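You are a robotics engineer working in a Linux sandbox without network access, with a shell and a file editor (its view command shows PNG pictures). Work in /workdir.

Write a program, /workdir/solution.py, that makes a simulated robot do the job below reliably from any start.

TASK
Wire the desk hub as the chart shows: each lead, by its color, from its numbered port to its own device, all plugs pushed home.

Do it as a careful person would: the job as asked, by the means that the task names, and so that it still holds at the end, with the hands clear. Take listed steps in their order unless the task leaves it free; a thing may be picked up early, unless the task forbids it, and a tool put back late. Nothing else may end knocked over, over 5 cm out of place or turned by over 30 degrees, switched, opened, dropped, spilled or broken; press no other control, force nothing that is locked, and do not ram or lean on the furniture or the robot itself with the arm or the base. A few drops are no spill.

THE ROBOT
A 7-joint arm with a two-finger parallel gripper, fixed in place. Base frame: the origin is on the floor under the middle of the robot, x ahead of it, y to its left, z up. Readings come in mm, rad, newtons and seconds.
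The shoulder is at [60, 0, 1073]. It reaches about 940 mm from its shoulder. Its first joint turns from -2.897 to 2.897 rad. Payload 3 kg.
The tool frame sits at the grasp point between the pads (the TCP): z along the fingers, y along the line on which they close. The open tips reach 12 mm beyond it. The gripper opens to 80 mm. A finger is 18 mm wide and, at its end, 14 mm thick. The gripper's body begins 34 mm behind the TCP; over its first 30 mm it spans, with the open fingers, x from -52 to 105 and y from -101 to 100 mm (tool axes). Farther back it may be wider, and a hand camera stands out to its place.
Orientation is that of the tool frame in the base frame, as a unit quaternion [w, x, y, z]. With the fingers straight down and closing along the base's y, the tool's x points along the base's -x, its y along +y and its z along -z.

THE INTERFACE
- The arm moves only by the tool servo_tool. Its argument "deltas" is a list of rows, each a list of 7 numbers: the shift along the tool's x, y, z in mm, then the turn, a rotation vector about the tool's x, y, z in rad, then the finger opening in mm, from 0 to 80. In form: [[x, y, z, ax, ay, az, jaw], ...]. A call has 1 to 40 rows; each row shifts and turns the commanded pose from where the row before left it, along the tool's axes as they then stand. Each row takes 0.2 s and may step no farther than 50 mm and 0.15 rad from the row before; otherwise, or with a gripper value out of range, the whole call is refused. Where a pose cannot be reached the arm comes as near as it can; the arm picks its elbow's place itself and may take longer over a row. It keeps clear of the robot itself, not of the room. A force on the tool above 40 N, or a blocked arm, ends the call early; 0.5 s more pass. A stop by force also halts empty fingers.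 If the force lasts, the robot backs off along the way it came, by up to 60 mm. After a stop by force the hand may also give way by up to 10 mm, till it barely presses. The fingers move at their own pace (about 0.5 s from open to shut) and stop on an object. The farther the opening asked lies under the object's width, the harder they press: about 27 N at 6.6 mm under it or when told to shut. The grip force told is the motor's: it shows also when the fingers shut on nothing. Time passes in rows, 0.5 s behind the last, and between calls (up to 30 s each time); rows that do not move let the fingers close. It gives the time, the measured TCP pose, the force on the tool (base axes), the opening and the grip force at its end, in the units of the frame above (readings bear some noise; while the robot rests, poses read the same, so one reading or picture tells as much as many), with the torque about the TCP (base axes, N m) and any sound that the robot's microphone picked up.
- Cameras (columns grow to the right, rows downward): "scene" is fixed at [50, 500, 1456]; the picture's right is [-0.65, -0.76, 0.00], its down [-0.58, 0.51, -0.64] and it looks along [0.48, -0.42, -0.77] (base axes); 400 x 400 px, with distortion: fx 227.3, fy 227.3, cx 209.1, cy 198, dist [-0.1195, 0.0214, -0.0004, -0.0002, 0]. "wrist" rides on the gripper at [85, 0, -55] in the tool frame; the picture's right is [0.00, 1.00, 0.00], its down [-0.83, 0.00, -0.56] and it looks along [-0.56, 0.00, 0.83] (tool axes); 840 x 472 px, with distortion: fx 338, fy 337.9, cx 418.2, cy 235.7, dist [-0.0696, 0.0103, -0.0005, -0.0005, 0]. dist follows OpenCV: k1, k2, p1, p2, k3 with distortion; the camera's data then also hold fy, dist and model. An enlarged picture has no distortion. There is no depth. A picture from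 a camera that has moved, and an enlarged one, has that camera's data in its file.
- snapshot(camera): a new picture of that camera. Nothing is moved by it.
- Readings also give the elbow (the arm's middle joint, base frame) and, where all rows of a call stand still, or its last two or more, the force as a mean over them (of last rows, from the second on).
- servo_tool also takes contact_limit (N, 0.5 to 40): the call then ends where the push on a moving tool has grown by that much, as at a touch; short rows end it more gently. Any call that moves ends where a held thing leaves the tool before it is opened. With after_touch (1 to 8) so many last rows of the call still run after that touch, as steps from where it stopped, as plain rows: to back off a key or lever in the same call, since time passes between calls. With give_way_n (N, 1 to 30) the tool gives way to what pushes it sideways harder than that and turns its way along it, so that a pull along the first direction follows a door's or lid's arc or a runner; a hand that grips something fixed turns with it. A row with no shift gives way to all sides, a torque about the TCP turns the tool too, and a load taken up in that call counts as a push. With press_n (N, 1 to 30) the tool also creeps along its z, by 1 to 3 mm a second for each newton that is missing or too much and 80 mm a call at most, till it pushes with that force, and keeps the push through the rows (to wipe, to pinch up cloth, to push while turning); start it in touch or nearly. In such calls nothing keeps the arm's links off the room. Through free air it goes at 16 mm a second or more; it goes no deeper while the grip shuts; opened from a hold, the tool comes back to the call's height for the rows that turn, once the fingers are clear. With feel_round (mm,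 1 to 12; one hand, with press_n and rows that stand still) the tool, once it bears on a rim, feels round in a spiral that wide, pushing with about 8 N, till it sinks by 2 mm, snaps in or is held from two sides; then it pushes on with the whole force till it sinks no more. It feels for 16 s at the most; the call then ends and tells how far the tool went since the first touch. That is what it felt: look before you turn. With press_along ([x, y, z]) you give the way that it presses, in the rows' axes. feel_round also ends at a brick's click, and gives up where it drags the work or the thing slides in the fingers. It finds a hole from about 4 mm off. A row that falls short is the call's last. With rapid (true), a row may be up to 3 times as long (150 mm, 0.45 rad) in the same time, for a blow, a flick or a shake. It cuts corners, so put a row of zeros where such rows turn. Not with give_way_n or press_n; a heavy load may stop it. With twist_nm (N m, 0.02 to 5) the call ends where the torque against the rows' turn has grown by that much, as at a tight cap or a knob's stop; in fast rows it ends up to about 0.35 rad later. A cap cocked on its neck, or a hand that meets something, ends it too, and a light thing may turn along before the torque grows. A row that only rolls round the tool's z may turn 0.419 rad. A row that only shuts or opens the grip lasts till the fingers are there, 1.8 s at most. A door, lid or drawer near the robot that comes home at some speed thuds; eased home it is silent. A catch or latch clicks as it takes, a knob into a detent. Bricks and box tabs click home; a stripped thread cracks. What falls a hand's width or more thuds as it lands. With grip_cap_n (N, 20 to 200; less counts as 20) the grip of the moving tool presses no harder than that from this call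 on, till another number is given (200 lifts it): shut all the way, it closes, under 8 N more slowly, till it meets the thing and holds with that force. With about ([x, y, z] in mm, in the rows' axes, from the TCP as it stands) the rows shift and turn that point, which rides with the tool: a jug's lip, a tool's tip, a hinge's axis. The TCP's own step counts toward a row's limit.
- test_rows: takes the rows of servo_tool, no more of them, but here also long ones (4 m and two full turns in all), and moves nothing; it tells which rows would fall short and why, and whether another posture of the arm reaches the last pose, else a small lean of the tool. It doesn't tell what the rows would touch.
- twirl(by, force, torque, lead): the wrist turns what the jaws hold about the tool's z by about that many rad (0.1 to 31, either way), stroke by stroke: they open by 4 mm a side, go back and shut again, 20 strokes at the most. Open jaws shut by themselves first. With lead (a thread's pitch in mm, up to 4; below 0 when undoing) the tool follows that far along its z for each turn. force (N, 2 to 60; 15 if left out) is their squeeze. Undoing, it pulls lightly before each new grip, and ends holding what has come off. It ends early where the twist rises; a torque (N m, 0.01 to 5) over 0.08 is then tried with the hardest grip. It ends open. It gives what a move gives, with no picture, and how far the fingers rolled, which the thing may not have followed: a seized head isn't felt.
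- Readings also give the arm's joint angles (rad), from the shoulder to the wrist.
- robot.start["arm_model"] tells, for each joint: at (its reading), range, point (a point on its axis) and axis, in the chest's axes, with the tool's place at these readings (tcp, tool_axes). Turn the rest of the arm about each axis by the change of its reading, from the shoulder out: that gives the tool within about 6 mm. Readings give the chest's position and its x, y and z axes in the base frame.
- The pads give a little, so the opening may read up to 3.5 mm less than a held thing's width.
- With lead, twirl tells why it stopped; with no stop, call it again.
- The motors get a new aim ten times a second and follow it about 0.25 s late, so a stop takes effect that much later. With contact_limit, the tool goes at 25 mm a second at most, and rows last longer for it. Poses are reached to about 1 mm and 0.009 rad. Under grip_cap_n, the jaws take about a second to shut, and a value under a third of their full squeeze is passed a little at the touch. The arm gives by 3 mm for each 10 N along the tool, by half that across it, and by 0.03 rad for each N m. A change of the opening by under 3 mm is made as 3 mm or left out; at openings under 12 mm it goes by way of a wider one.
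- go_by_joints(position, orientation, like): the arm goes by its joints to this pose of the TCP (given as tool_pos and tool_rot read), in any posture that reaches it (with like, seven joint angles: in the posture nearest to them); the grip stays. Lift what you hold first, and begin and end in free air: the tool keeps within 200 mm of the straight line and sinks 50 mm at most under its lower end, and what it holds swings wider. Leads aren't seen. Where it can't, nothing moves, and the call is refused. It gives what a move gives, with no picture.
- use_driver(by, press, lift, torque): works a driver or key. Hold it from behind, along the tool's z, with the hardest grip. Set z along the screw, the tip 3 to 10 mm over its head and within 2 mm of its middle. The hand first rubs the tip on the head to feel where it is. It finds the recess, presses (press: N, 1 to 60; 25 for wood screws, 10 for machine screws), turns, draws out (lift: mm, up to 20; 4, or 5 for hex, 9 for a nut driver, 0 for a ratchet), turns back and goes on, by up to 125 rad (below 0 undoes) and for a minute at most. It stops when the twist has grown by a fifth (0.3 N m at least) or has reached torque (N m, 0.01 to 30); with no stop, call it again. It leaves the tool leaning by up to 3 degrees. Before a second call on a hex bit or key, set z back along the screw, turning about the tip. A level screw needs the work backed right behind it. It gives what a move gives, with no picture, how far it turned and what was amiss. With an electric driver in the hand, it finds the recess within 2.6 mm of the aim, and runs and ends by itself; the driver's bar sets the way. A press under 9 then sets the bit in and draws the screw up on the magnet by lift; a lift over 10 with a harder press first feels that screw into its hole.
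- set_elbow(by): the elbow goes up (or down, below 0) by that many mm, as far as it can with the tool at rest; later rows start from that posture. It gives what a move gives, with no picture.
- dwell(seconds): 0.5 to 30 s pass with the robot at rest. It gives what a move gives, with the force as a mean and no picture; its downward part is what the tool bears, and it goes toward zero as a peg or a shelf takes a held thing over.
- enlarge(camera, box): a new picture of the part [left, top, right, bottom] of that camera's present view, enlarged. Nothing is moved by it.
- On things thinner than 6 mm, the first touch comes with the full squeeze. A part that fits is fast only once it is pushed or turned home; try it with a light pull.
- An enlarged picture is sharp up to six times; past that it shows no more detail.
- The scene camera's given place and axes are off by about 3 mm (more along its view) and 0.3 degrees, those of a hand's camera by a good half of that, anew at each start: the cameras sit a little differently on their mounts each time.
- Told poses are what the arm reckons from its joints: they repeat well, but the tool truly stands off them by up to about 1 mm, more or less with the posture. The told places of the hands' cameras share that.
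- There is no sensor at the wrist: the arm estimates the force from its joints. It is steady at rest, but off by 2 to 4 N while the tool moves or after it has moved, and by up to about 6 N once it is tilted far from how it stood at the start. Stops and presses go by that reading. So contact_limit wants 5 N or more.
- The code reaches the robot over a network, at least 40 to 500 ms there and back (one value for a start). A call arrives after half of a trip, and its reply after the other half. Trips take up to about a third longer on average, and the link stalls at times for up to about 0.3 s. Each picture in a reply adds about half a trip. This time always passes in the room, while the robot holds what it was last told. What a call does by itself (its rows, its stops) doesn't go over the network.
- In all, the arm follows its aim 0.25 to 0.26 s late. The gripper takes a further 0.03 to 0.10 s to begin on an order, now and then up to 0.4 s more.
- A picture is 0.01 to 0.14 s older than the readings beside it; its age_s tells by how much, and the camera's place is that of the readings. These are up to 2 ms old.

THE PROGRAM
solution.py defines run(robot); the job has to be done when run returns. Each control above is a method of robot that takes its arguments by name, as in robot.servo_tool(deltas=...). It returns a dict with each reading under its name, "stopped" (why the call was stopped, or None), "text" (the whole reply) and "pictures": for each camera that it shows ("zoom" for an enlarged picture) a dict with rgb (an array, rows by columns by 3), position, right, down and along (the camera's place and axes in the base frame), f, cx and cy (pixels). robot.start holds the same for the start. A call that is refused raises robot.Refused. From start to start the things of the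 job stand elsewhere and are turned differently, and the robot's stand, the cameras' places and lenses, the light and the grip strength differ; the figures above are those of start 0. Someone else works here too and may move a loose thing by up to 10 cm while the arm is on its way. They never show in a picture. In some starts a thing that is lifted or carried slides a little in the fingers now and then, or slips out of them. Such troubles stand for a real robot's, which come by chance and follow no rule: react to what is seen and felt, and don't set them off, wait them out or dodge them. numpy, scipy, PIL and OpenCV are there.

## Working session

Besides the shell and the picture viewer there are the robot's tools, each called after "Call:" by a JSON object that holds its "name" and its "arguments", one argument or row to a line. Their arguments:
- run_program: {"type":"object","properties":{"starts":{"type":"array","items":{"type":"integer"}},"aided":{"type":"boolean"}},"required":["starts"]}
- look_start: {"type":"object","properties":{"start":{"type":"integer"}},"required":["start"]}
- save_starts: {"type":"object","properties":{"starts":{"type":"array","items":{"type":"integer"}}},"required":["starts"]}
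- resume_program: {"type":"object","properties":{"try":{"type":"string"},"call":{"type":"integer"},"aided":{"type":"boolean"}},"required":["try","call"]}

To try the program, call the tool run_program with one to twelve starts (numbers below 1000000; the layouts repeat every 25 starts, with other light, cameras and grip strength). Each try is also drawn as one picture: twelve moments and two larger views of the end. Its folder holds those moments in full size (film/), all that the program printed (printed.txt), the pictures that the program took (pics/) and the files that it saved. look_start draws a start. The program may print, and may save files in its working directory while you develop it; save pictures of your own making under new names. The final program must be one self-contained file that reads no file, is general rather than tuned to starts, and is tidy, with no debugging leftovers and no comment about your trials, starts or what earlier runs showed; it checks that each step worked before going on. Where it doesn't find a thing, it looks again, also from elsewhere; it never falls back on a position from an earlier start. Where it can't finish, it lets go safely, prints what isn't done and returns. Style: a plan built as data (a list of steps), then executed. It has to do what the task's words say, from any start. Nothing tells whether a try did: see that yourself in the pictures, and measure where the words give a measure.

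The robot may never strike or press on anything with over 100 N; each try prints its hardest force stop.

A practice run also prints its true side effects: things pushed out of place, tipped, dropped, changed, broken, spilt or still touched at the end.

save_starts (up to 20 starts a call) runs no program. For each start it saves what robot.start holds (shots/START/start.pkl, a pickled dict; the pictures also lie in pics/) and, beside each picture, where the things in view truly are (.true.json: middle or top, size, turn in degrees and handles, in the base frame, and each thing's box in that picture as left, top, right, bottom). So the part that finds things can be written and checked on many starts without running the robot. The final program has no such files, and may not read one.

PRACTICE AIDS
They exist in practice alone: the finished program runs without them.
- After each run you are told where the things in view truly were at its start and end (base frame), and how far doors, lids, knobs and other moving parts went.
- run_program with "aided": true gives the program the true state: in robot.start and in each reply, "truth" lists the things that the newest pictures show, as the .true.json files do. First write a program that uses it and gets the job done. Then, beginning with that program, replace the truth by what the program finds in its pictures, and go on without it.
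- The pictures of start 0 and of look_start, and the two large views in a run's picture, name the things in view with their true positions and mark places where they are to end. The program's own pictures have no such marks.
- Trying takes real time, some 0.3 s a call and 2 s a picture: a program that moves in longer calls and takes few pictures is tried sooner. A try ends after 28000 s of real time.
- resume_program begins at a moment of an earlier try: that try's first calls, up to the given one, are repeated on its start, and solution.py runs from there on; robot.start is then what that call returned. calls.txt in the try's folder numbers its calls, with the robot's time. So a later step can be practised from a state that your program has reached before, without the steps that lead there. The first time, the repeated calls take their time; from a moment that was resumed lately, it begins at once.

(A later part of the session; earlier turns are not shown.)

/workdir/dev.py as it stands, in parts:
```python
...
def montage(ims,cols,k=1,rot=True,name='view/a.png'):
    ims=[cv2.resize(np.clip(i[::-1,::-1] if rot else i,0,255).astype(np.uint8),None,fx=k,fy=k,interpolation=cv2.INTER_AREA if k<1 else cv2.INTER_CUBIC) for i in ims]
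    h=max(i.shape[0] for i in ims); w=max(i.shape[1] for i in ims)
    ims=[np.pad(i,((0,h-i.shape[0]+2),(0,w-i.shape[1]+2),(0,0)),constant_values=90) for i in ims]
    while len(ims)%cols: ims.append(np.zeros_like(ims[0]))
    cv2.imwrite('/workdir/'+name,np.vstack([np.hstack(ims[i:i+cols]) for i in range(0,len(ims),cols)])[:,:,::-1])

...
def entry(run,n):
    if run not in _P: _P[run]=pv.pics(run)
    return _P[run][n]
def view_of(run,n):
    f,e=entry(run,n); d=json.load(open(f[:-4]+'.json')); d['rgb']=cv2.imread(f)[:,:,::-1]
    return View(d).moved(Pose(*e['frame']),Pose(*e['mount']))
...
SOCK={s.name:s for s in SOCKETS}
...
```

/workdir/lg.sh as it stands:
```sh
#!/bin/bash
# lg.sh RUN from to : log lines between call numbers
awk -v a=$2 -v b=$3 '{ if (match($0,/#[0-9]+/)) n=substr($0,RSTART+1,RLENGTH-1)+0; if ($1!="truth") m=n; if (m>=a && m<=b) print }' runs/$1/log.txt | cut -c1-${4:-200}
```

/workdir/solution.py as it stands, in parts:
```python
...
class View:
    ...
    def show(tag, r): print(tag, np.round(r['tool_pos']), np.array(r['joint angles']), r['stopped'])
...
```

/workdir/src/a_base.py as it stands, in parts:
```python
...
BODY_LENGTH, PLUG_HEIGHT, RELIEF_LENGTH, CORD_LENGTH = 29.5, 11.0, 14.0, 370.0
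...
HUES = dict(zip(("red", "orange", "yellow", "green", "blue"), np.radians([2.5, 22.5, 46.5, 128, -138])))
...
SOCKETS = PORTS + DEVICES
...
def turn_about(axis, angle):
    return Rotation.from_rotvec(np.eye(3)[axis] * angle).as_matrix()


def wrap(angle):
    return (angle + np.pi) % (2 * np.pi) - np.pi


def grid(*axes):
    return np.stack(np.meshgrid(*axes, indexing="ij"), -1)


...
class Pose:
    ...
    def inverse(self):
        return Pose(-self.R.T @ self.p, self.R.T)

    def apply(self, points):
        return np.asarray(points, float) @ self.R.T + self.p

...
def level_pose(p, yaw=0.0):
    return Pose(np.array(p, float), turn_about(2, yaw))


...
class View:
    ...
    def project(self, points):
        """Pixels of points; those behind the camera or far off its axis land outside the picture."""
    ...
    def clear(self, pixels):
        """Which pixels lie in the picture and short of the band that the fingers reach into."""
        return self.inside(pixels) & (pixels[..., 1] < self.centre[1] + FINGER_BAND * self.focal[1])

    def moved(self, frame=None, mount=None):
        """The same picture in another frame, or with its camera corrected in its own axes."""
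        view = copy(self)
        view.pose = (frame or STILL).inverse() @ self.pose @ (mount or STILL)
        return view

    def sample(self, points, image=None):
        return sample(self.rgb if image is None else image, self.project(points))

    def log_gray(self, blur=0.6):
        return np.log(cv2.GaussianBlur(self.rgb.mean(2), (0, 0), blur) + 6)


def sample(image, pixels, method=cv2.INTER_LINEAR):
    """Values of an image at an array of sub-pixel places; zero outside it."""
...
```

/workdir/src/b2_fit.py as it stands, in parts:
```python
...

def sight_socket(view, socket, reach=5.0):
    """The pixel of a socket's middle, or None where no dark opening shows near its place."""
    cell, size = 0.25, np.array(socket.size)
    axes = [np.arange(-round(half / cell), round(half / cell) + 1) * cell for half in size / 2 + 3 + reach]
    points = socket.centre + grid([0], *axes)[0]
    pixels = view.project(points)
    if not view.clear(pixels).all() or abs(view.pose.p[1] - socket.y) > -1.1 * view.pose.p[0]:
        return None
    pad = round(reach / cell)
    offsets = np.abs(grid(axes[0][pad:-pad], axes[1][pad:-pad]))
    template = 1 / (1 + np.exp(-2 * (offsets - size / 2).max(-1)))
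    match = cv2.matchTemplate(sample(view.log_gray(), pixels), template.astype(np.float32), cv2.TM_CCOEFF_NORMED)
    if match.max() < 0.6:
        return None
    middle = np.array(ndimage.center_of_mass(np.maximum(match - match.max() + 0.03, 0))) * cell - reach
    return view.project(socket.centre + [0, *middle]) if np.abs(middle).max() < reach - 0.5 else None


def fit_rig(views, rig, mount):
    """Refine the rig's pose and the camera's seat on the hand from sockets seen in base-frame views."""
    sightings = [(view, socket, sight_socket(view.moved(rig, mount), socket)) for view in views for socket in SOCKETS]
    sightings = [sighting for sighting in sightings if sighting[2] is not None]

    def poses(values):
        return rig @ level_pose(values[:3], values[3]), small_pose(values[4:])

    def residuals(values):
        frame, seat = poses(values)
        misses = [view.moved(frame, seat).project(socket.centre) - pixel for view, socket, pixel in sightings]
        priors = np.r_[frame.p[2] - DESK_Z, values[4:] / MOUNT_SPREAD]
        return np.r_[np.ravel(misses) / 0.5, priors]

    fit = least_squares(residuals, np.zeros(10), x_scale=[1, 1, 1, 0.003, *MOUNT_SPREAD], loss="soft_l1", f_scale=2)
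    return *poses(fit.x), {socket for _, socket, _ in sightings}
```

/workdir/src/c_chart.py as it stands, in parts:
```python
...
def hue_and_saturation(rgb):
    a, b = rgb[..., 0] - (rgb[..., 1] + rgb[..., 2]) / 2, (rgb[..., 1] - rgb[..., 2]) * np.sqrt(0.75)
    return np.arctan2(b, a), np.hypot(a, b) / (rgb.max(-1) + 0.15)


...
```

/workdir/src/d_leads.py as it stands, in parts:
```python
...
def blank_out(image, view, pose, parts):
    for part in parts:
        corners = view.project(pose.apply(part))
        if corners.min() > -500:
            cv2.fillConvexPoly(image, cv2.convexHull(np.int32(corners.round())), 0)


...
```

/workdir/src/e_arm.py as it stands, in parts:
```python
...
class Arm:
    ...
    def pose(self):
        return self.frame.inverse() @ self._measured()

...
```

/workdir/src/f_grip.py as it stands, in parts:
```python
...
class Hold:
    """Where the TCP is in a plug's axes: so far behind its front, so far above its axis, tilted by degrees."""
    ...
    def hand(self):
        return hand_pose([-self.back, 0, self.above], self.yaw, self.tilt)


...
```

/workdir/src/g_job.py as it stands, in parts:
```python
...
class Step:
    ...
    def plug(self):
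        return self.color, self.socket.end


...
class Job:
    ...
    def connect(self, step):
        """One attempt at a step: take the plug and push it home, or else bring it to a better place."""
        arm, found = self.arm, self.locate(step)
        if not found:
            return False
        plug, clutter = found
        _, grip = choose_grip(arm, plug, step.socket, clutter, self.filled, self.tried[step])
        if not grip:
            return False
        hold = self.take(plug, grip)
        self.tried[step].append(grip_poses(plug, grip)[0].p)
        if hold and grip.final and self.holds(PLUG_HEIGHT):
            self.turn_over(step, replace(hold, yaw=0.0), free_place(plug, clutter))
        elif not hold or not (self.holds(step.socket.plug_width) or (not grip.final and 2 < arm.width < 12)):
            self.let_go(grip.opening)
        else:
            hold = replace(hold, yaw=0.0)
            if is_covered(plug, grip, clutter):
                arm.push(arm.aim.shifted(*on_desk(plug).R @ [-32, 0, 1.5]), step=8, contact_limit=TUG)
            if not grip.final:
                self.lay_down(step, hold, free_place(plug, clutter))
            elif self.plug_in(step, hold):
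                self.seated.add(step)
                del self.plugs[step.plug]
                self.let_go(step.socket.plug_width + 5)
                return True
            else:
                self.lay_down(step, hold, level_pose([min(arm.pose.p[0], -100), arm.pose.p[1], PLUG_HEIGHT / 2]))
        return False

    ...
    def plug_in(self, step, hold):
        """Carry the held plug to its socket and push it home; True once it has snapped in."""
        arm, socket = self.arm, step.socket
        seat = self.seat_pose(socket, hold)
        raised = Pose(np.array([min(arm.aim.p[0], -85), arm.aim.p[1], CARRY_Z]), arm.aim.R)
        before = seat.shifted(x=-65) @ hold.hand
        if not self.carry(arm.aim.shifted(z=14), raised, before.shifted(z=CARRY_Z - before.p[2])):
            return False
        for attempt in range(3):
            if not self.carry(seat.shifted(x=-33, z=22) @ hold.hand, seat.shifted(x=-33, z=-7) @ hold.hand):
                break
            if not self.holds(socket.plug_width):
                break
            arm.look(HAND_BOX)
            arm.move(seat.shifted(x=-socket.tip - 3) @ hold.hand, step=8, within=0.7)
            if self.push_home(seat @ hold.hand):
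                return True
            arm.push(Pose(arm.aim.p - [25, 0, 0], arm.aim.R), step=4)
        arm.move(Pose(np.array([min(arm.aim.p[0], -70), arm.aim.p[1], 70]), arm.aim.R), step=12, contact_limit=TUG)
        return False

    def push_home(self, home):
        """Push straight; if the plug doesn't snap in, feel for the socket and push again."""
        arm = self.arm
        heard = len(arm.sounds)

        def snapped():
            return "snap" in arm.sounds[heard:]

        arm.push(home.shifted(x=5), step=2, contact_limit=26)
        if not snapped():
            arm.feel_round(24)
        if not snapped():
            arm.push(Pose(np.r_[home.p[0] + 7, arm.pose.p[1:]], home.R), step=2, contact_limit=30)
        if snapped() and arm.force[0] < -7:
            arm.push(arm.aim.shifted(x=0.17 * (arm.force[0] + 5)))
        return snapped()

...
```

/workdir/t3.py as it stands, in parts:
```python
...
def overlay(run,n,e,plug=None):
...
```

View /workdir/view/a.png

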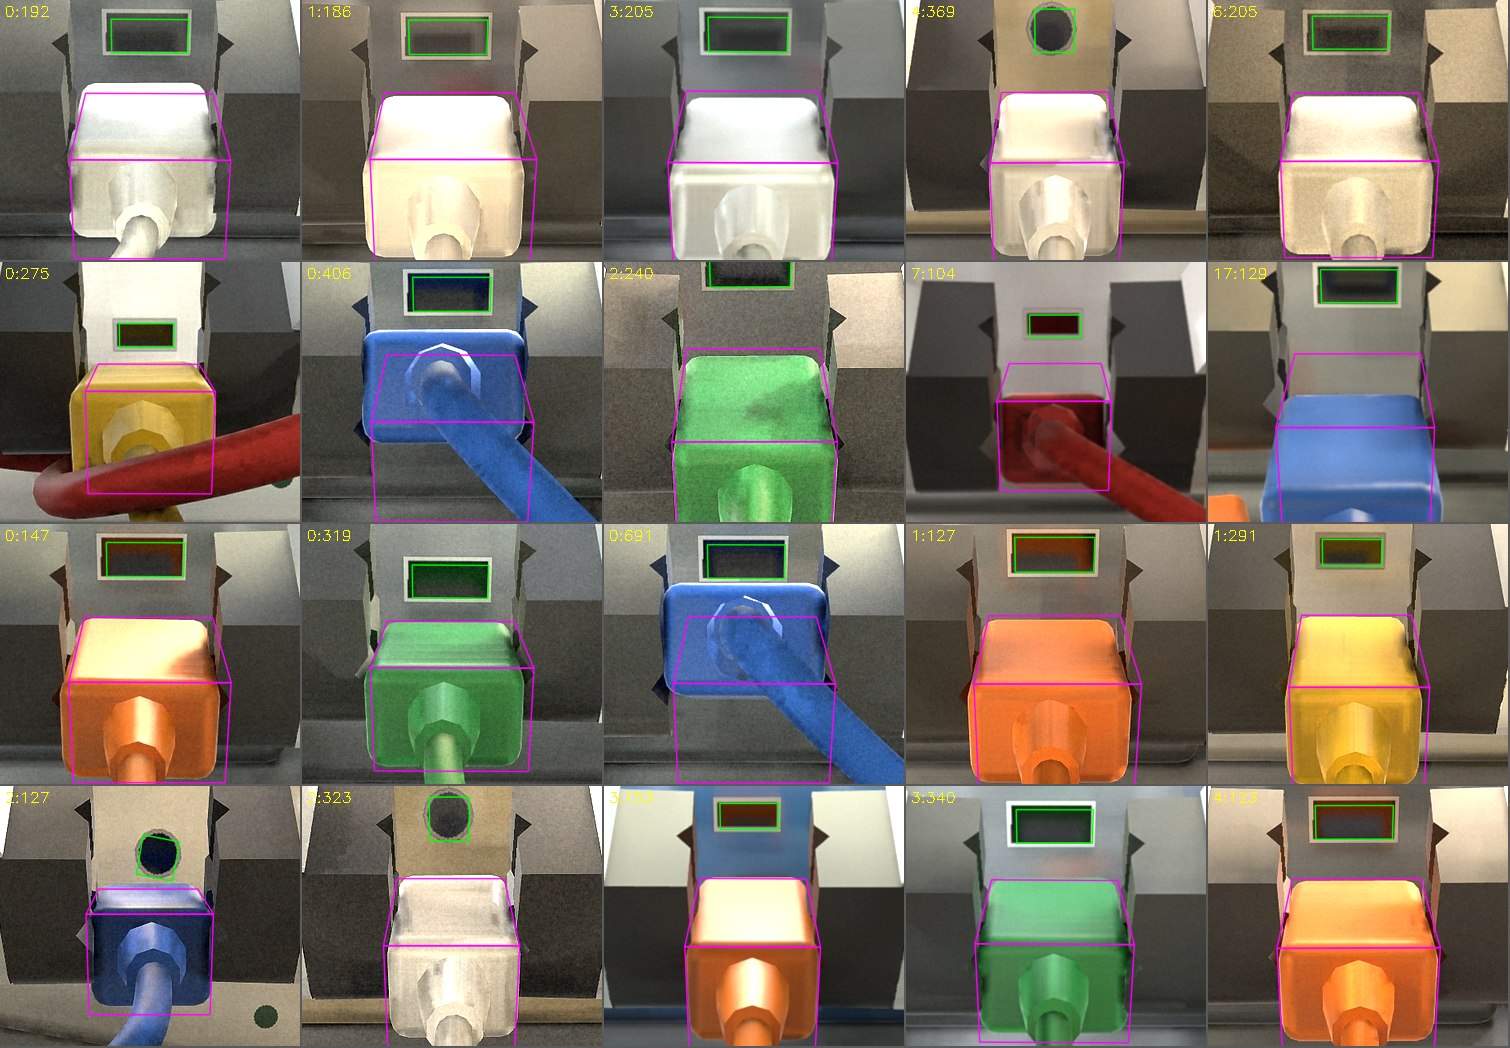

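```bash
cd /workdir && cat > src/d2_hand.py <<'E'


def fit_held_plug(view, expected, width):
    """The pose of the plug between the fingers, from its edges in a close-up; None where they don't show."""
    image = np.log(cv2.GaussianBlur(view.rgb, (0, 0), 1.6) + 20)
    upright, level = (np.tanh(np.linalg.norm(np.gradient(image, axis=axis), axis=-1) / 0.15) for axis in (1, 0))
    half, rear, top = width / 2, 1.5 - BODY_LENGTH, PLUG_HEIGHT / 2
    edges = [(level, grid([-1.3], np.linspace(2.5 - half, half - 2.5, 5), [top])),
             (level, grid([rear], [2 - half, 3.5 - half, half - 3.5, half - 2], [-top])),
             (upright, grid([rear], [-half, half], [-3, -1, 1, 3])),
             (upright, grid([-3, -7], [0.4 - half, half - 0.4], [top - 1.3]))]
    best, steps = np.zeros(4), np.array([1.5, 0.35, 0.35, np.radians(1)])
    for reach in ((6, 6, 22, 15), (4, 4, 4, 4), (4, 4, 4, 4)):
        *shifts, pitches = (middle + step * np.arange(-n, n + 1) for middle, step, n in zip(best, steps, reach))
        shifts = grid(*shifts).reshape(-1, 3)
        strengths = np.array([[view.sample(expected.apply(shifts[:, None] + points.reshape(-1, 3) @ turn_about(1, pitch).T),
                                           slope).mean(-1) for slope, points in edges] for pitch in pitches])
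        scores = np.sqrt(strengths).mean(1) - 0.004 * np.linalg.norm(shifts, axis=1) - 0.15 * np.abs(pitches)[:, None]
        i, j = np.unravel_index(scores.argmax(), scores.shape)
        best, steps = np.r_[shifts[j], pitches[i]], steps / 3
    fit_held_plug.info = best, strengths[i, :, j]
    return expected @ Pose(best[:3], turn_about(1, best[3])) if strengths[i, :, j].min() > 0.15 else None
E
python3 - <<'E'
import re
s=open('/workdir/src/b2_fit.py').read()
s=s.replace('''def sight_socket(view, socket, reach=5.0):
    """The pixel of a socket's middle, or None where no dark opening shows near its place."""''','''def sight_socket(view, socket, reach=5.0):
    """Where on its face a socket's middle shows, or None where no dark opening is near its place."""''')
s=s.replace('''    if not view.clear(pixels).all() or abs(view.pose.p[1] - socket.y) > -1.1 * view.pose.p[0]:
        return None
    pad''','''    pad''')
s=s.replace('''    return view.project(socket.centre + [0, *middle]) if np.abs(middle).max() < reach - 0.5 else None''','''    return socket.centre + [0, *middle] if np.abs(middle).max() < reach - 0.5 else None''')
s=s.replace('''    sightings = [(view, socket, sight_socket(view.moved(rig, mount), socket)) for view in views for socket in SOCKETS]
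    sightings = [sighting for sighting in sightings if sighting[2] is not None]
''','''    sightings = []
    for view, socket in product(views, SOCKETS):
        local = view.moved(rig, mount)
        corners = socket.centre + grid([0], [-15, 15], [-11, 11])
        if local.clear(local.project(corners)).all() and abs(local.pose.p[1] - socket.y) < -1.1 * local.pose.p[0]:
            middle = sight_socket(local, socket)
            if middle is not None:
                sightings.append((view, socket, local.project(middle)))
''')
s=s.replace('''    pixels = view.project(points)
    pad =''','''    pad =''').replace("sample(view.log_gray(), pixels), template","view.sample(points, view.log_gray()), template")
open('/workdir/src/b2_fit.py','w').write(s)
E
cat > t4.py <<'E'
from t3 import *
import re
res=[]
for run,n,e in Z:
    v=view_of(run,n); sock=SOCK[e['ctx']['socket']]; hold=Hold(*e['ctx']['hold']); tool=Pose(*e['tool'])
    t=time.time(); P=fit_held_plug(v,tool@hold.hand.inverse(),sock.plug_width); b,s=fit_held_plug.info
    m=sight_socket(v,sock,3.0)
    L=open(f'runs/{run}/log.txt').read(); seg=L[L.index(f'#{n+1} t'):]; seg=seg[:seg.index('push_home')]
    out='feel+' if 'feel_round' in seg and 'snap' in seg else 'MISS' if 'snap' not in seg else 'ok'
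    res.append((run,n,P,b,s,None if m is None else m-sock.centre,out,sock.name))
pickle.dump([(a,b,None if c is None else (c.p,c.R),*r) for a,b,c,*r in res],open('held.pkl','wb'))
ok=np.array([r[3] for r in res if r[6]=='ok']); print('t',time.time()-t,'median',np.median(ok,0)*[1,1,1,57.3],'std',ok.std(0)*[1,1,1,57.3])
print('min strengths ok',np.sort(np.array([r[4] for r in res if r[6]=='ok']),0)[[0,2,10,50]])
print('socket none',sum(r[5] is None for r in res))
for r in res:
    rel=None if r[5] is None else (r[3][1:3]-r[5][1:]+[0,-9*r[3][3]]).round(1)
    if r[6]!='ok' or r[2] is None or r[5] is None or np.abs(rel).max()>1.3 or abs(r[3][3])>.07: print(r[0][9:],r[1],r[7],r[6],(r[3]*[1,1,1,57.3]).round(1),r[4].round(2),'rel',rel)
E
python3 t4.py
```

```text
t 0.4724295139312744 median [-1.17  0.19  0.58  0.39] std [1.69 0.48 1.53 3.15]
min strengths ok [[0.39 0.19 0.19 0.24]
 [0.47 0.34 0.28 0.33]
 [0.54 0.55 0.42 0.41]
 [0.79 0.73 0.74 0.6 ]]
socket none 9
0 71 DRIVE ok [-1.2  0.9  2.9 -5.1] [0.64 0.91 0.79 0.79] rel [0.6 3.6]
0 147 port 6 feel+ [-1.8  1.   0.5  0.7] [0.96 0.71 0.91 0.62] rel [0.4 0. ]
0 220 LIGHT ok [ 5.3  0.6  1.5 -2.7] [0.84 0.89 0.25 0.76] rel [0.1 2. ]
0 275 CARDS MISS [-1.2  1.8  2.5 -1.3] [0.79 0.42 0.54 0.51] rel [1.5 2.6]
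0 284 CARDS feel+ [-0.8  1.8  3.2  1.6] [0.8  0.48 0.55 0.46] rel [1.4 2.6]
0 406 port 5 MISS [-2.5  0.2  3.4  0. ] [0.87 0.35 0.37 0.29] rel [-0.3  3. ]
0 416 port 5 MISS [-10.2  -0.2   6.8 -13.2] [0.51 0.45 0.24 0.35] rel None
0 425 port 5 MISS [ 2.   1.3 -3.8 -0.9] [0.18 0.64 0.43 0.05] rel None
0 691 port 5 MISS [-5.7  0.3  5.1  0.4] [0.9  0.42 0.37 0.29] rel [-0.2  4.3]
0 699 port 5 MISS [-3.2  1.6  5.8  8.1] [0.59 0.47 0.55 0.2 ] rel [0.9 4.1]
0 708 port 5 MISS [1.2 2.2 5.5 5.4] [0.64 0.48 0.45 0.31] rel [1.4 4. ]
1 160 LIGHT feel+ [-4.3  0.3  0.5  1.8] [0.94 0.63 0.83 0.66] rel [0.2 0.2]
1 345 MIC ok [ -1.3   0.7   6.3 -13.1] [0.59 0.78 0.58 0.41] rel [0.4 8.1]
2 49 DRIVE ok [-1.2 -0.1  1.5 -3. ] [0.57 0.62 0.63 0.69] rel [-0.2  1.5]
2 240 port 4 feel+ [-3.7  0.   0.7  0.6] [0.76 0.68 0.76 0.44] rel [-0.3  0.6]
2 367 port 3 ok [-1.3  0.2  1.8 -4.4] [0.98 0.8  0.96 0.68] rel [-0.3  2.5]
3 128 port 5 feel+ [ 2.3 -0.  -2.2 -1.6] [0.57 0.81 0.55 0.34] rel [-0.3 -2.4]
3 306 CARDS ok [ 1.2 -0.6  3.4 -5.8] [0.57 0.95 0.85 0.52] rel None
3 368 MIC ok [ -2.3  -0.3   7.4 -14. ] [0.61 0.93 0.7  0.77] rel [-0.4  9.1]
3 415 DRIVE ok [ 0.7 -0.2  0.6 -5.8] [0.66 0.75 0.47 0.49] rel [-0.6  1.2]
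4 148 FAN ok [ 4.8 -0.  -3.6  6.7] [0.94 0.92 0.84 0.24] rel [ 0.1 -5.2]
5 176 FAN ok [ 1.7  0.  -3.6  9.1] [0.92 0.92 0.46 0.35] rel [ 0.3 -6.3]
6 154 VIDEO feel+ [-1.5  0.1  0.2 -0.1] [0.95 0.63 0.91 0.86] rel [-0.4  0.2]
6 346 MIC ok [ -3.2   0.2   7.2 -15.2] [0.6  0.77 0.6  0.77] rel [-0.3  9.4]
7 104 DRIVE MISS [-4.3 -0.3 -4.  11.8] [0.91 0.66 0.55 0.53] rel [-0.7 -6.2]
7 145 DRIVE MISS [1.  0.4 5.6 3.9] [0.7  0.74 0.48 0.21] rel None
7 154 DRIVE MISS [ 9.7 -1.   6.6  2.1] [0.21 0.43 0.45 0.38] rel None
7 164 DRIVE MISS [ 8.3 -1.   7.7  8.8] [0.28 0.34 0.48 0.49] rel None
7 198 DRIVE MISS [0.8 0.3 7.5 2.2] [0.39 0.67 0.44 0.43] rel None
7 207 DRIVE MISS [ 0.8 -0.7 -5.5  6.2] [0.4  0.64 0.09 0.42] rel None
7 218 DRIVE MISS [-3.  -1.9 -3.3  1.3] [0.24 0.53 0.15 0.44] rel None
7 285 FAN feel+ [ 0.2 -0.1 -3.7  8. ] [0.81 0.93 0.49 0.25] rel [ 0.1 -5.5]
7 415 CARDS ok [ 0.7  1.   2.2 -4.4] [0.77 0.86 0.3  0.5 ] rel [0.7 2.6]
8 204 FAN ok [-4.3  0.9 -2.7  8.8] [0.91 0.89 0.63 0.45] rel [ 0.2 -4.4]
9 254 CARDS MISS [-1.   0.3  0.3  0.7] [0.43 0.95 0.59 0.51] rel [-0.2 -0. ]
9 264 CARDS MISS [ 2.   0.6  6.1 13.1] [0.28 0.71 0.46 0.49] rel [0.  3.9]
9 273 CARDS MISS [-6.5 -0.3  1.2  9.2] [0.3  0.51 0.68 0.49] rel [-0.9 -0.6]
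9 394 FAN ok [-0.2 -0.8 -2.2  7.4] [0.96 0.73 0.56 0.35] rel [-0.9 -3.6]
9 637 port 1 ok [ 0.3 -0.8  0.   5.2] [0.76 0.78 0.62 0.51] rel [-1. -1.]
17 102 FAN ok [ 4.7  0.7 -4.1  6.4] [0.85 0.92 0.7  0.24] rel [ 0.5 -5. ]
17 129 port 5 MISS [ -4.8   2.1  -3.1 -10.1] [0.5  0.56 0.45 0.39] rel [ 2.  -1.7]
17 140 port 5 MISS [-0.8  0.3  7.1 -8. ] [0.61 0.58 0.35 0.36] rel [0.4 8. ]
17 150 port 5 MISS [-4.8  0.4  7.6 -5. ] [0.59 0.62 0.32 0.47] rel [0.2 8.1]
17 210 VIDEO ok [-2.7  0.7  2.2 -3. ] [0.93 0.66 0.42 0.77] rel [0.3 2.5]
17 282 MIC ok [6.8 2.2 7.2 0. ] [0.6  0.66 0.19 0.83] rel [2.  6.8]
```

```bash
cd /workdir && cat > t5.py <<'E'
from t3 import *
H={(r[0][9:],r[1]):r for r in pickle.load(open('held.pkl','rb'))}
ims=[]
for a in sys.argv[1:]:
    s,n=a.split(':'); r=H[s,int(n)]; run=r[0]
    ims.append(overlay(run,int(n),entry(run,int(n))[1],r[2] and Pose(*r[2])))
montage(ims,5,rot=False)
E
python3 t5.py 0:71 0:220 1:345 3:368 3:306 4:148 5:176 7:285 8:204 17:102 17:282 9:637 7:415 2:367 9:254
```

```text
(no output)
```

View /workdir/view/a.png

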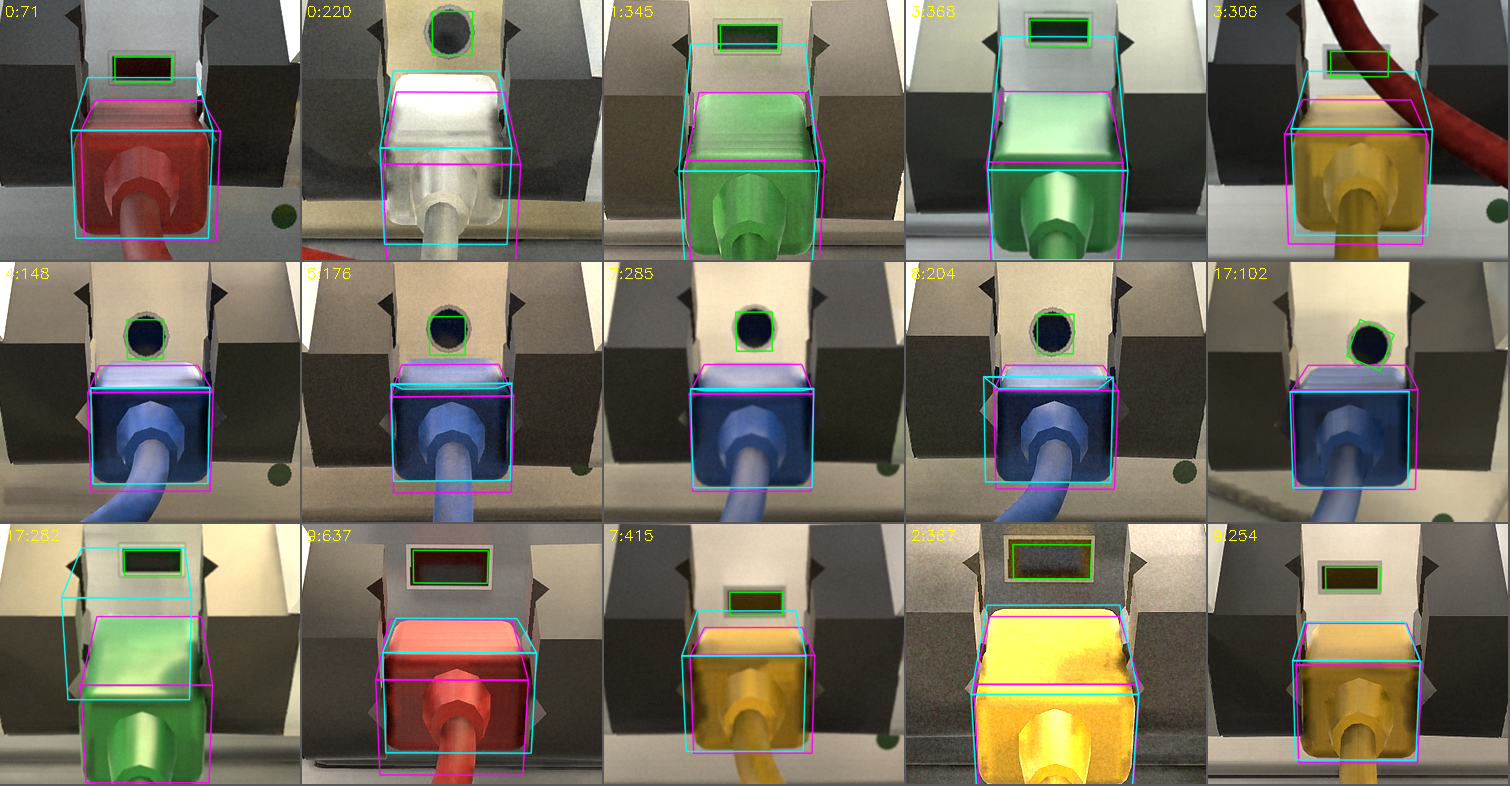

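```bash
cd /workdir && cat > src/d2_hand.py <<'E'


def tint(view, color, plug):
    """How much each pixel of a close-up shows the color of the plug at this pose."""
    rgb = cv2.GaussianBlur(view.rgb, (0, 0), 1.5)
    rgb /= np.median(rgb, (0, 1))
    if color == "white":
        usual = np.median(view.sample(plug.apply(grid([-BODY_LENGTH], [-5, 5], [-2, 0, 2, 4])), rgb.min(-1)))
        return (rgb.min(-1) / usual - 0.55).clip(0, 0.6) / 0.6
    hue, saturation = hue_and_saturation(rgb)
    return (np.cos(2 * wrap(hue - HUES[color]).clip(-1, 1)) * saturation / 0.16 - 0.3).clip(0, 1)


def fit_held_plug(view, color, width, expected):
    """The pose of the plug between the fingers, from its edges in a close-up; None where they don't show."""
    image = np.log(cv2.GaussianBlur(view.rgb, (0, 0), 1.6) + 20)
    colored = cv2.GaussianBlur(np.float32(tint(view, color, expected)), (0, 0), 4)

    def edge(axis, side):
        step = np.tanh(np.linalg.norm(np.gradient(image, axis=axis), axis=-1) / 0.05)
        return step * (-10 * side * np.gradient(colored, axis=axis)).clip(0.02, 1)

    half, rear, top = width / 2, 1.5 - BODY_LENGTH, PLUG_HEIGHT / 2
    edges = [(edge(0, 1), grid([-1.3], np.linspace(2.5 - half, half - 2.5, 5), [top])),
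             (edge(0, -1), grid([rear], [2 - half, 3.5 - half, half - 3.5, half - 2], [-top])),
             *((edge(1, side), grid([rear], [side * half], [-3, -1, 1, 3])) for side in (-1, 1))]
    best, steps = np.zeros(4), np.array([1.5, 0.35, 0.35, np.radians(1)])
    for reach in ((6, 6, 22, 15), (4, 4, 4, 4), (4, 4, 4, 4)):
        *shifts, pitches = (middle + step * np.arange(-n, n + 1) for middle, step, n in zip(best, steps, reach))
        shifts = grid(*shifts).reshape(-1, 3)
        strengths = np.array([[view.sample(expected.apply(shifts[:, None] + points.reshape(-1, 3) @ turn_about(1, pitch).T),
                                           slope).mean(-1) for slope, points in edges] for pitch in pitches])
        scores = np.sqrt(strengths).mean(1) - 0.006 * np.linalg.norm(shifts, axis=1) - 0.3 * np.abs(pitches)[:, None]
        i, j = np.unravel_index(scores.argmax(), scores.shape)
        best, steps = np.r_[shifts[j], pitches[i]], steps / 3
    fit_held_plug.info = best, strengths[i, :, j]
    return expected @ Pose(best[:3], turn_about(1, best[3])) if strengths[i, :, j].min() > 0.05 else None
E
sed -i 's/fit_held_plug(v,tool@hold.hand.inverse(),sock.plug_width)/fit_held_plug(v,e["ctx"]["color"],sock.plug_width,tool@hold.hand.inverse())/' t4.py; python3 t4.py
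```

```text
t 0.43325138092041016 median [-0.33  0.12  0.54  0.  ] std [2.01 0.44 0.9  2.07]
min strengths ok [[0.02 0.03 0.02 0.28]
 [0.3  0.17 0.3  0.38]
 [0.61 0.43 0.43 0.51]
 [0.92 0.88 0.73 0.76]]
socket none 9
0 147 port 6 feel+ [-3.3  1.1  1.   0.3] [0.95 0.9  0.67 0.75] rel [0.5 0.6]
0 220 LIGHT ok [ 2.   0.   4.7 -3.9] [0.24 0.56 0.02 0.45] rel [-0.5  5.4]
0 275 CARDS MISS [-9.   1.4  1.   7.4] [0.85 0.41 0.2  0.6 ] rel [ 1.1 -0.3]
0 284 CARDS feel+ [ 0.2 -0.2  0.2  1.6] [0.86 0.63 0.25 0.01] rel [-0.5 -0.4]
0 345 MIC ok [-0.5  0.9  0.1  0. ] [0.02 0.91 0.89 0.9 ] rel [ 0.3 -0.2]
0 406 port 5 MISS [-0.8  0.9  3.2 11.1] [0.95 0.46 0.88 0.86] rel [0.4 1. ]
0 416 port 5 MISS [ 6.3  1.  -6.   0. ] [0.01 0.93 0.85 0.61] rel None
0 425 port 5 MISS [ 5.3  1.1 -5.7 -0.1] [0.01 0.93 0.84 0.62] rel None
0 691 port 5 MISS [-1.2  1.   4.3 10.9] [0.96 0.42 0.89 0.92] rel [0.5 1.9]
0 699 port 5 MISS [-4.8  1.4  5.1  5.7] [0.63 0.41 0.22 0.86] rel [0.8 3.8]
0 708 port 5 MISS [-6.5  1.4  5.  10.1] [0.76 0.28 0.48 0.95] rel [0.7 2.8]
1 160 LIGHT feel+ [-3.   0.2  0.4  0.7] [0.84 0.39 0.38 0.5 ] rel [0.2 0.2]
2 49 DRIVE ok [-0.3 -0.1  1.4 -3.9] [0.94 0.89 0.94 0.91] rel [-0.2  1.6]
2 240 port 4 feel+ [-2.8 -0.   0.5  0. ] [0.96 0.94 0.94 0.93] rel [-0.3  0.4]
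2 367 port 3 ok [-2.   0.2  2.  -4.3] [0.98 0.97 0.95 0.96] rel [-0.3  2.7]
3 128 port 5 feel+ [ 2.   0.  -2.1 -2. ] [0.9  0.95 0.78 0.84] rel [-0.3 -2.1]
3 233 LIGHT ok [ 8.8 -0.9  3.7  3.9] [0.33 0.03 0.16 0.79] rel [-1.5  3. ]
3 306 CARDS ok [ 0.7 -0.6  0.7  0. ] [0.64 0.94 0.77 0.85] rel None
6 154 VIDEO feel+ [-1.7  0.1  0.1 -0.1] [0.98 0.8  0.43 0.42] rel [-0.4  0.1]
6 232 LIGHT ok [ 0.7 -0.6  4.2  8.9] [0.3  0.12 0.34 0.61] rel [-0.9  2.9]
7 104 DRIVE MISS [ 0.8  0.4 -4.6  9.4] [0.95 0.65 0.57 0.53] rel [-0.  -6.4]
7 145 DRIVE MISS [-3.2  0.2  5.9  0.7] [0.94 0.41 0.14 0.81] rel None
7 154 DRIVE MISS [-7.5  0.   7.8  0.1] [0.31 0.   0.83 0.86] rel None
7 164 DRIVE MISS [ 5.3  0.1 -1.9 -0.2] [0.02 0.83 0.48 0.47] rel None
7 198 DRIVE MISS [-3.5  0.   6.9 -1.1] [0.46 0.41 0.16 0.77] rel None
7 207 DRIVE MISS [4.  1.4 1.1 0. ] [0.   0.87 0.39 0.37] rel None
7 218 DRIVE MISS [10.5 -0.2 -2.5  0.3] [0.01 0.9  0.56 0.42] rel None
7 285 FAN feel+ [ 0.3  0.   0.2 -0.2] [0.85 0.94 0.78 0.69] rel [ 0.1 -0.3]
8 178 port 2 ok [  4.   -0.8   4.  -12. ] [0.69 0.83 0.33 0.43] rel [-1.2  6.1]
9 101 port 2 ok [ 2.3 -1.4  4.6  9.6] [0.56 0.2  0.3  0.37] rel [-1.5  3.2]
9 254 CARDS MISS [ 0.8 -0.1  0.2 -0.6] [0.85 0.96 0.86 0.79] rel [-0.6  0. ]
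9 264 CARDS MISS [  4.8  -0.4  -2.4 -16.3] [0.19 0.92 0.64 0.8 ] rel [-0.9 -0. ]
9 273 CARDS MISS [  4.   -0.1  -7.7 -13.2] [0.   0.94 0.87 0.91] rel [-0.7 -6. ]
9 637 port 1 ok [ 0.3 -0.4  0.   4.9] [0.97 0.95 0.68 0.7 ] rel [-0.5 -0.9]
17 129 port 5 MISS [-10.7   1.2  -1.4  -6.2] [0.88 0.79 0.01 0.96] rel [ 1.1 -0.6]
17 140 port 5 MISS [-11.    1.   -1.5  -5.6] [0.89 0.81 0.01 0.93] rel [ 1.1 -1. ]
17 150 port 5 MISS [-10.5   1.6  -1.5  -6.2] [0.89 0.8  0.01 0.95] rel [ 1.5 -0.8]
17 210 VIDEO ok [-0.3  0.7  1.7 -4.9] [0.98 0.68 0.45 0.5 ] rel [0.3 2.3]
```

```bash
cd /workdir && for a in 6:154 7:285 1:160 2:240 9:254 0:147; do s=${a%:*}; n=${a#*:}; echo "== $a"; ./lg.sh 011_start$s $((n-1)) $((n+7)) 150 | grep "#.*servo" | sed 's/^ *//; s/contact_limit/cl/'; done; python3 t5.py 0:220 3:233 6:232 8:178 9:101 0:345 2:49 17:210 17:129 9:264
```

```text
== 6:154
#153 t286 servo p[ -52.9 -253.2   38.4] F[ 0.5 -0.2  1.4] w13.0 {'cl': 10.0}   
#155 t288 servo p[ -29.9 -252.6   45. ] F[-1.   0.2  0.5] w13.0    
#156 t291 servo p[ -26.4 -253.8   45.1] F[-2.4  0.6  0.6] w13.0 {'cl': 26}  stopped in row 8: the force on the tool changed by as muc
#157 t297 servo p[ -20.1 -252.6   45.7] F[-0.9  0.7  1. ] w13.0 {'press_n': 24, 'feel_round': 4.5} snap stopped in row 5: it sank and bears agai
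#158 t298 servo p[ -20.  -252.6   45.8] F[0.9 0.5 0.7] w18.9    
#159 t300 servo p[ -28.  -252.7   75.4] F[1.1 0.9 1.1] w18.9    
#160 t302 servo p[ -69.6 -252.5  149.5] F[ 0.7 -0.3  1. ] w18.9    
#161 t303 servo p[ -69.6 -252.6  149.6] F[ 0.7 -0.4  0.9] w80.1    
== 7:285
#284 t625 servo p[ -61.5 -340.9   39.3] F[1.1 0.2 0.6] w13.1 {'cl': 10.0}   
#286 t627 servo p[ -41.  -340.8   46.7] F[0.7 1.  0.4] w13.1    
#287 t630 servo p[ -29.7 -341.8   46.7] F[-16.2   4.9   3. ] w13.1 {'cl': 26}   
#288 t639 servo p[ -25.8 -339.6   47.6] F[-1.2  0.8  0.2] w13.1 {'press_n': 24, 'feel_round': 4.5} snap stopped in row 5: it sank and bears agai
#289 t641 servo p[ -25.8 -339.6   47.6] F[-0.   1.4  0.2] w19.1    
#290 t642 servo p[ -33.8 -340.    77.1] F[ 0.8  0.8 -0.4] w19.1    
#291 t644 servo p[ -69.7 -339.1  150.1] F[0.4 0.4 1.2] w19.1    
#292 t646 servo p[ -69.5 -339.1  150.1] F[0.3 0.4 1. ] w79.9    
== 1:160
#159 t284 servo p[-53.7 165.   38.5] F[-1.2 -0.1  1.5] w13.2 {'cl': 10.0}   
#161 t286 servo p[-33.5 165.3  46. ] F[-0.4 -1.2  0.8] w13.2    
#162 t288 servo p[-19.6 164.6  46.1] F[-17.   -0.3   6.4] w13.2 {'cl': 26}   
#163 t297 servo p[-16.5 164.8  46.7] F[-1.6 -0.4  0.6] w13.2 {'press_n': 24, 'feel_round': 4.5} snap stopped in row 5: it sank and bears again, 
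#164 t298 servo p[-16.5 164.7  46.7] F[-1.3 -0.8  1.3] w19.2    
#165 t300 servo p[-24.3 164.5  76.1] F[ 0.6  0.4 -0.8] w19.2    
#166 t302 servo p[-70.2 164.5 150. ] F[-0.3  1.3  0. ] w19.2    
#167 t303 servo p[-70.  164.4 150.4] F[-0.1  1.4 -0.3] w80.0    
== 2:240
#239 t378 servo p[-52.  -17.3  38.1] F[-1.6  1.5  2. ] w16.2 {'cl': 10.0}   
#241 t380 servo p[-31.1 -17.1  45.4] F[-1.2  0.1  0.7] w16.2    
#242 t382 servo p[-18.3 -17.1  44.8] F[-11.5   2.8   2.1] w16.2 {'cl': 26}   
#243 t385 servo p[-16.6 -16.6  45.3] F[-4.2  1.   0.6] w16.2 {'press_n': 24, 'feel_round': 4.5} snap stopped in row 5: it sank and bears again, 
#244 t386 servo p[-16.6 -16.7  45.3] F[-3.5  0.4  0.2] w22.2    
#245 t388 servo p[-24.  -16.7  74.3] F[-1.2  1.3 -0.2] w22.2    
#246 t389 servo p[-69.7 -17.2 150.1] F[ 0.4 -0.4  0.7] w22.2    
#247 t390 servo p[-69.5 -17.2 150.1] F[-0.1 -0.4  0.7] w80.1    
== 9:254
#253 t363 servo p[-60.8 252.8  38.8] F[-1.1 -1.3  0.1] w13.1 {'cl': 10.0}   
#255 t365 servo p[-37.5 253.3  47.3] F[-1.8 -0.9 -2.1] w13.1    
#256 t366 servo p[-37.5 252.9  46. ] F[-1.4 -1.3 -2. ] w13.1    
#257 t368 servo p[-33.8 253.1  46.4] F[-4.  -0.1 -0.3] w13.1 {'cl': 26}  stopped in row 8: the force on the tool changed by as much a
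#258 t385 servo p[-29.1 254.4  54.6] F[-11.1  -0.4  -0.4] w13.1 {'press_n': 24, 'feel_round': 4.5}   
#259 t387 servo p[-21.1 254.4  65.2] F[-26.5  -4.8   7. ] w13.1 {'cl': 30}   
#260 t389 servo p[-37.4 256.2  63.9] F[-0.2 -0.8 -1.1] w13.1    
#261 t390 servo p[-53.1 255.1  77.6] F[-0.8 -1.  -1.3] w13.1 {'cl': 10.0}   
== 0:147
#146 t205 servo p[-53.5 -85.1  37.7] F[2.3 0.4 1.5] w16.3 {'cl': 10.0}   
#148 t206 servo p[-32.3 -85.   45.1] F[2.2 0.5 0.7] w16.3    
#149 t208 servo p[-20.7 -85.6  44.9] F[-14.1   2.6   4.7] w16.3 {'cl': 26}   
#150 t210 servo p[-18.8 -85.6  44.9] F[-0.7  1.6  0.8] w16.3 {'press_n': 24, 'feel_round': 4.5} snap stopped in row 5: it sank and bears again, 
#151 t211 servo p[-18.8 -85.6  44.9] F[0.4 1.1 1.3] w22.2    
#152 t213 servo p[-26.4 -85.6  73.9] F[ 2.3  0.5 -1.4] w22.2    
#153 t214 servo p[-69.8 -85.8 149.7] F[ 3.8 -0.7  0.1] w22.2    
#154 t215 servo p[-69.7 -85.8 149.8] F[ 3.7 -0.7  0.4] w80.1    
```

View /workdir/view/a.png

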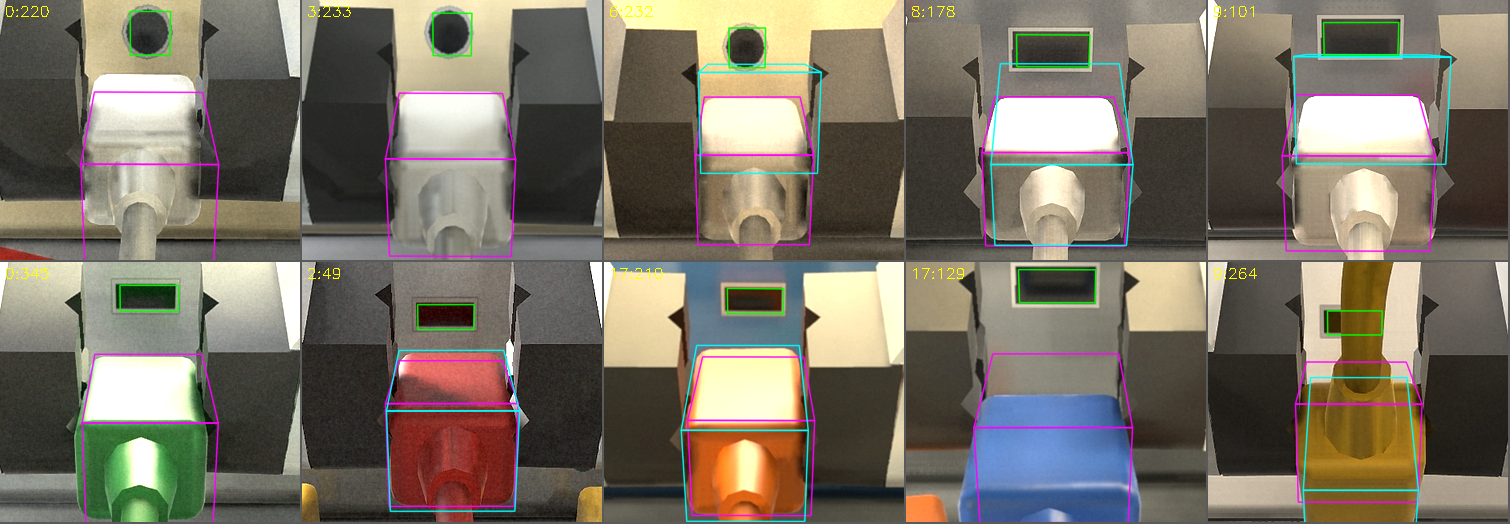

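```bash
cd /workdir && cat > src/d2_hand.py <<'E'


def fit_held_plug(view, color, socket, expected):
    """The pose of the plug between the fingers, from its edges in a close-up; None where they don't show."""
    rgb = cv2.GaussianBlur(view.rgb, (0, 0), 1.6) + 20
    hue, saturation = hue_and_saturation(rgb / np.median(rgb, (0, 1)))
    bright = np.log(rgb.min(-1))
    tinted = np.cos(2 * wrap(hue - HUES[color]).clip(-1, 1)) * saturation if color in HUES else bright / 2
    tinted = (tinted / 0.13 - 0.3).clip(0, 1) if color in HUES else tinted
    off_socket = np.ones_like(bright)
    blank_out(off_socket, view, level_pose(socket.centre), [grid([0], [-12, 12], [-socket.size[1] / 2 - 3, 12]).reshape(-1, 3)])

    def edge(axis, side):
        step = np.tanh(np.linalg.norm(np.gradient(np.log(rgb), axis=axis), axis=-1) / 0.05)
        falls = [-side * np.gradient(cv2.GaussianBlur(np.float32(image), (0, 0), 4), axis=axis) for image in (tinted, bright)]
        return step * np.maximum((10 * falls[0]).clip(0.08, 1), (8 * falls[1]).clip(0, 0.35))

    half, rear, top = socket.plug_width / 2, 1.5 - BODY_LENGTH, PLUG_HEIGHT / 2
    edges = [(edge(0, 1) * (0.3 + 0.7 * off_socket), grid([-1.3], np.linspace(2.5 - half, half - 2.5, 5), [top])),
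             (edge(0, -1), grid([rear], [2 - half, 3.5 - half, half - 3.5, half - 2], [-top]))]
    for side in (-1, 1):
        edges.append((edge(1, side), np.array([[rear, side * half, z] for z in (-3, -1, 1, 3)]
                                              + [[x, side * (half - 0.4), top - 1.3] for x in (-3, -6)])))
    best, steps = np.zeros(4), np.array([1.5, 0.35, 0.35, np.radians(1)])
    for reach in ((8, 6, 22, 15), (4, 4, 4, 4), (4, 4, 4, 4)):
        *shifts, pitches = (middle + step * np.arange(-n, n + 1) for middle, step, n in zip(best, steps, reach))
        shifts = grid(*shifts).reshape(-1, 3)
        strengths = np.array([[view.sample(expected.apply(shifts[:, None] + points.reshape(-1, 3) @ turn_about(1, pitch).T),
                                           slope).mean(-1) for slope, points in edges] for pitch in pitches])
        scores = np.sqrt(strengths).mean(1) - 0.006 * np.linalg.norm(shifts, axis=1) - 0.3 * np.abs(pitches)[:, None]
        i, j = np.unravel_index(scores.argmax(), scores.shape)
        best, steps = np.r_[shifts[j], pitches[i]], steps / 3
    fit_held_plug.info = best, strengths[i, :, j]
    return expected @ Pose(best[:3], turn_about(1, best[3])) if strengths[i, :, j].min() > 0.02 else None
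E
sed -i 's/e\["ctx"\]\["color"\],sock.plug_width,/e["ctx"]["color"],sock,/' t4.py; python3 t4.py; python3 sm.py 011 9 | grep -i "yellow>"
```

```text
t 0.6035144329071045 median [-0.33  0.14  0.54  0.  ] std [1.19 0.4  0.43 1.11]
min strengths ok [[0.22 0.04 0.11 0.16]
 [0.23 0.05 0.22 0.24]
 [0.29 0.28 0.35 0.35]
 [0.89 0.89 0.7  0.68]]
socket none 9
0 147 port 6 feel+ [-2.5  1.1  0.9  0. ] [0.96 0.9  0.62 0.73] rel [0.5 0.5]
0 275 CARDS MISS [-13.8   0.8   5.8  -0.2] [0.17 0.38 0.51 0.58] rel [0.5 5.7]
0 284 CARDS feel+ [ 0.8 -0.2  0.   1.6] [0.84 0.62 0.19 0.03] rel [-0.6 -0.6]
0 406 port 5 MISS [-0.8  0.9  2.9 11.7] [0.81 0.46 0.61 0.59] rel [0.4 0.6]
0 416 port 5 MISS [ 8.   0.9 -6.9  0.3] [0.07 0.94 0.57 0.43] rel None
0 425 port 5 MISS [ 5.3  1.2 -5.6 -0.2] [0.06 0.91 0.56 0.41] rel None
0 691 port 5 MISS [-1.   1.   4.3 10.9] [0.29 0.43 0.6  0.63] rel [0.5 1.9]
0 699 port 5 MISS [-4.7  1.4  5.1  5.7] [0.19 0.33 0.16 0.57] rel [0.8 3.8]
0 708 port 5 MISS [-5.3  1.4  4.5 11.3] [0.66 0.31 0.32 0.64] rel [0.7 2.1]
1 160 LIGHT feel+ [-2.8  0.2  0.4  0.6] [0.36 0.18 0.31 0.33] rel [0.2 0.2]
2 49 DRIVE ok [ 0.2 -0.1  1.3 -3.9] [0.94 0.89 0.89 0.83] rel [-0.2  1.5]
2 240 port 4 feel+ [-2.8  0.   0.5  0. ] [0.96 0.94 0.9  0.84] rel [-0.3  0.4]
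2 367 port 3 ok [-2.   0.2  2.  -4.3] [0.98 0.97 0.94 0.94] rel [-0.3  2.7]
3 128 port 5 feel+ [ 1.7  0.  -2.  -1.8] [0.9  0.95 0.73 0.61] rel [-0.3 -2.1]
3 306 CARDS ok [ 0.5 -0.6  0.4  0.8] [0.42 0.93 0.6  0.72] rel None
6 154 VIDEO feel+ [-1.8  0.1  0.1  0. ] [0.98 0.83 0.61 0.59] rel [-0.3  0.1]
7 104 DRIVE MISS [ 0.8  0.4 -4.6  9.4] [0.94 0.67 0.4  0.42] rel [-0.  -6.4]
7 145 DRIVE MISS [-10.7  -0.7   6.3   3. ] [0.28 0.31 0.35 0.58] rel None
7 154 DRIVE MISS [ 0.5 -0.1  0.8  1. ] [0.   0.76 0.28 0.3 ] rel None
7 164 DRIVE MISS [ 3.5 -0.3 -1.6  0.1] [0.14 0.86 0.31 0.33] rel None
7 198 DRIVE MISS [-9.5 -0.7  7.2  1.3] [0.17 0.45 0.32 0.48] rel None
7 207 DRIVE MISS [3.7 1.4 0.2 2. ] [0.01 0.86 0.29 0.27] rel None
7 218 DRIVE MISS [ 9.7 -0.3 -2.5  0.9] [0.09 0.9  0.39 0.3 ] rel None
7 285 FAN feel+ [ 0.3  0.   0.2 -0.2] [0.26 0.94 0.56 0.54] rel [ 0.1 -0.3]
9 254 CARDS MISS [ 1.7 -0.2  0.1 -0.9] [0.85 0.96 0.59 0.79] rel [-0.7 -0. ]
9 264 CARDS MISS [  4.8  -0.4  -2.4 -16.3] [0.2  0.92 0.43 0.55] rel [-0.9 -0. ]
9 273 CARDS MISS [  3.7  -0.1  -7.7 -12.8] [0.02 0.94 0.57 0.61] rel [-0.7 -6. ]
9 637 port 1 ok [ 0.8 -0.7 -0.   4.7] [0.96 0.96 0.71 0.68] rel [-0.9 -0.9]
17 129 port 5 MISS [-14.5   0.6  -0.4  -3.2] [0.89 0.84 0.13 0.82] rel [ 0.5 -0.1]
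17 140 port 5 MISS [-14.5   0.4  -0.4  -3.2] [0.87 0.83 0.21 0.77] rel [ 0.6 -0.3]
17 150 port 5 MISS [-14.7   1.   -0.4  -3.2] [0.89 0.84 0.17 0.8 ] rel [ 0.8 -0.2]
17 210 VIDEO ok [-0.2  0.7  1.7 -5. ] [0.97 0.7  0.51 0.62] rel [0.3 2.3]
210 yellow>port3 (-80,243,5@-32 m.005) c0 b20t20y0a0 w16.0 OK
236 yellow>CARDS (-30,317,6@41 m.004) c3 b28t25y-12a0 w13.1 feel feel feel STOP#278 lay_down x
286 yellow>CARDS survey (-179,342,6@90 m.003) c0 b20t20y0a0 w13.3 OK
```

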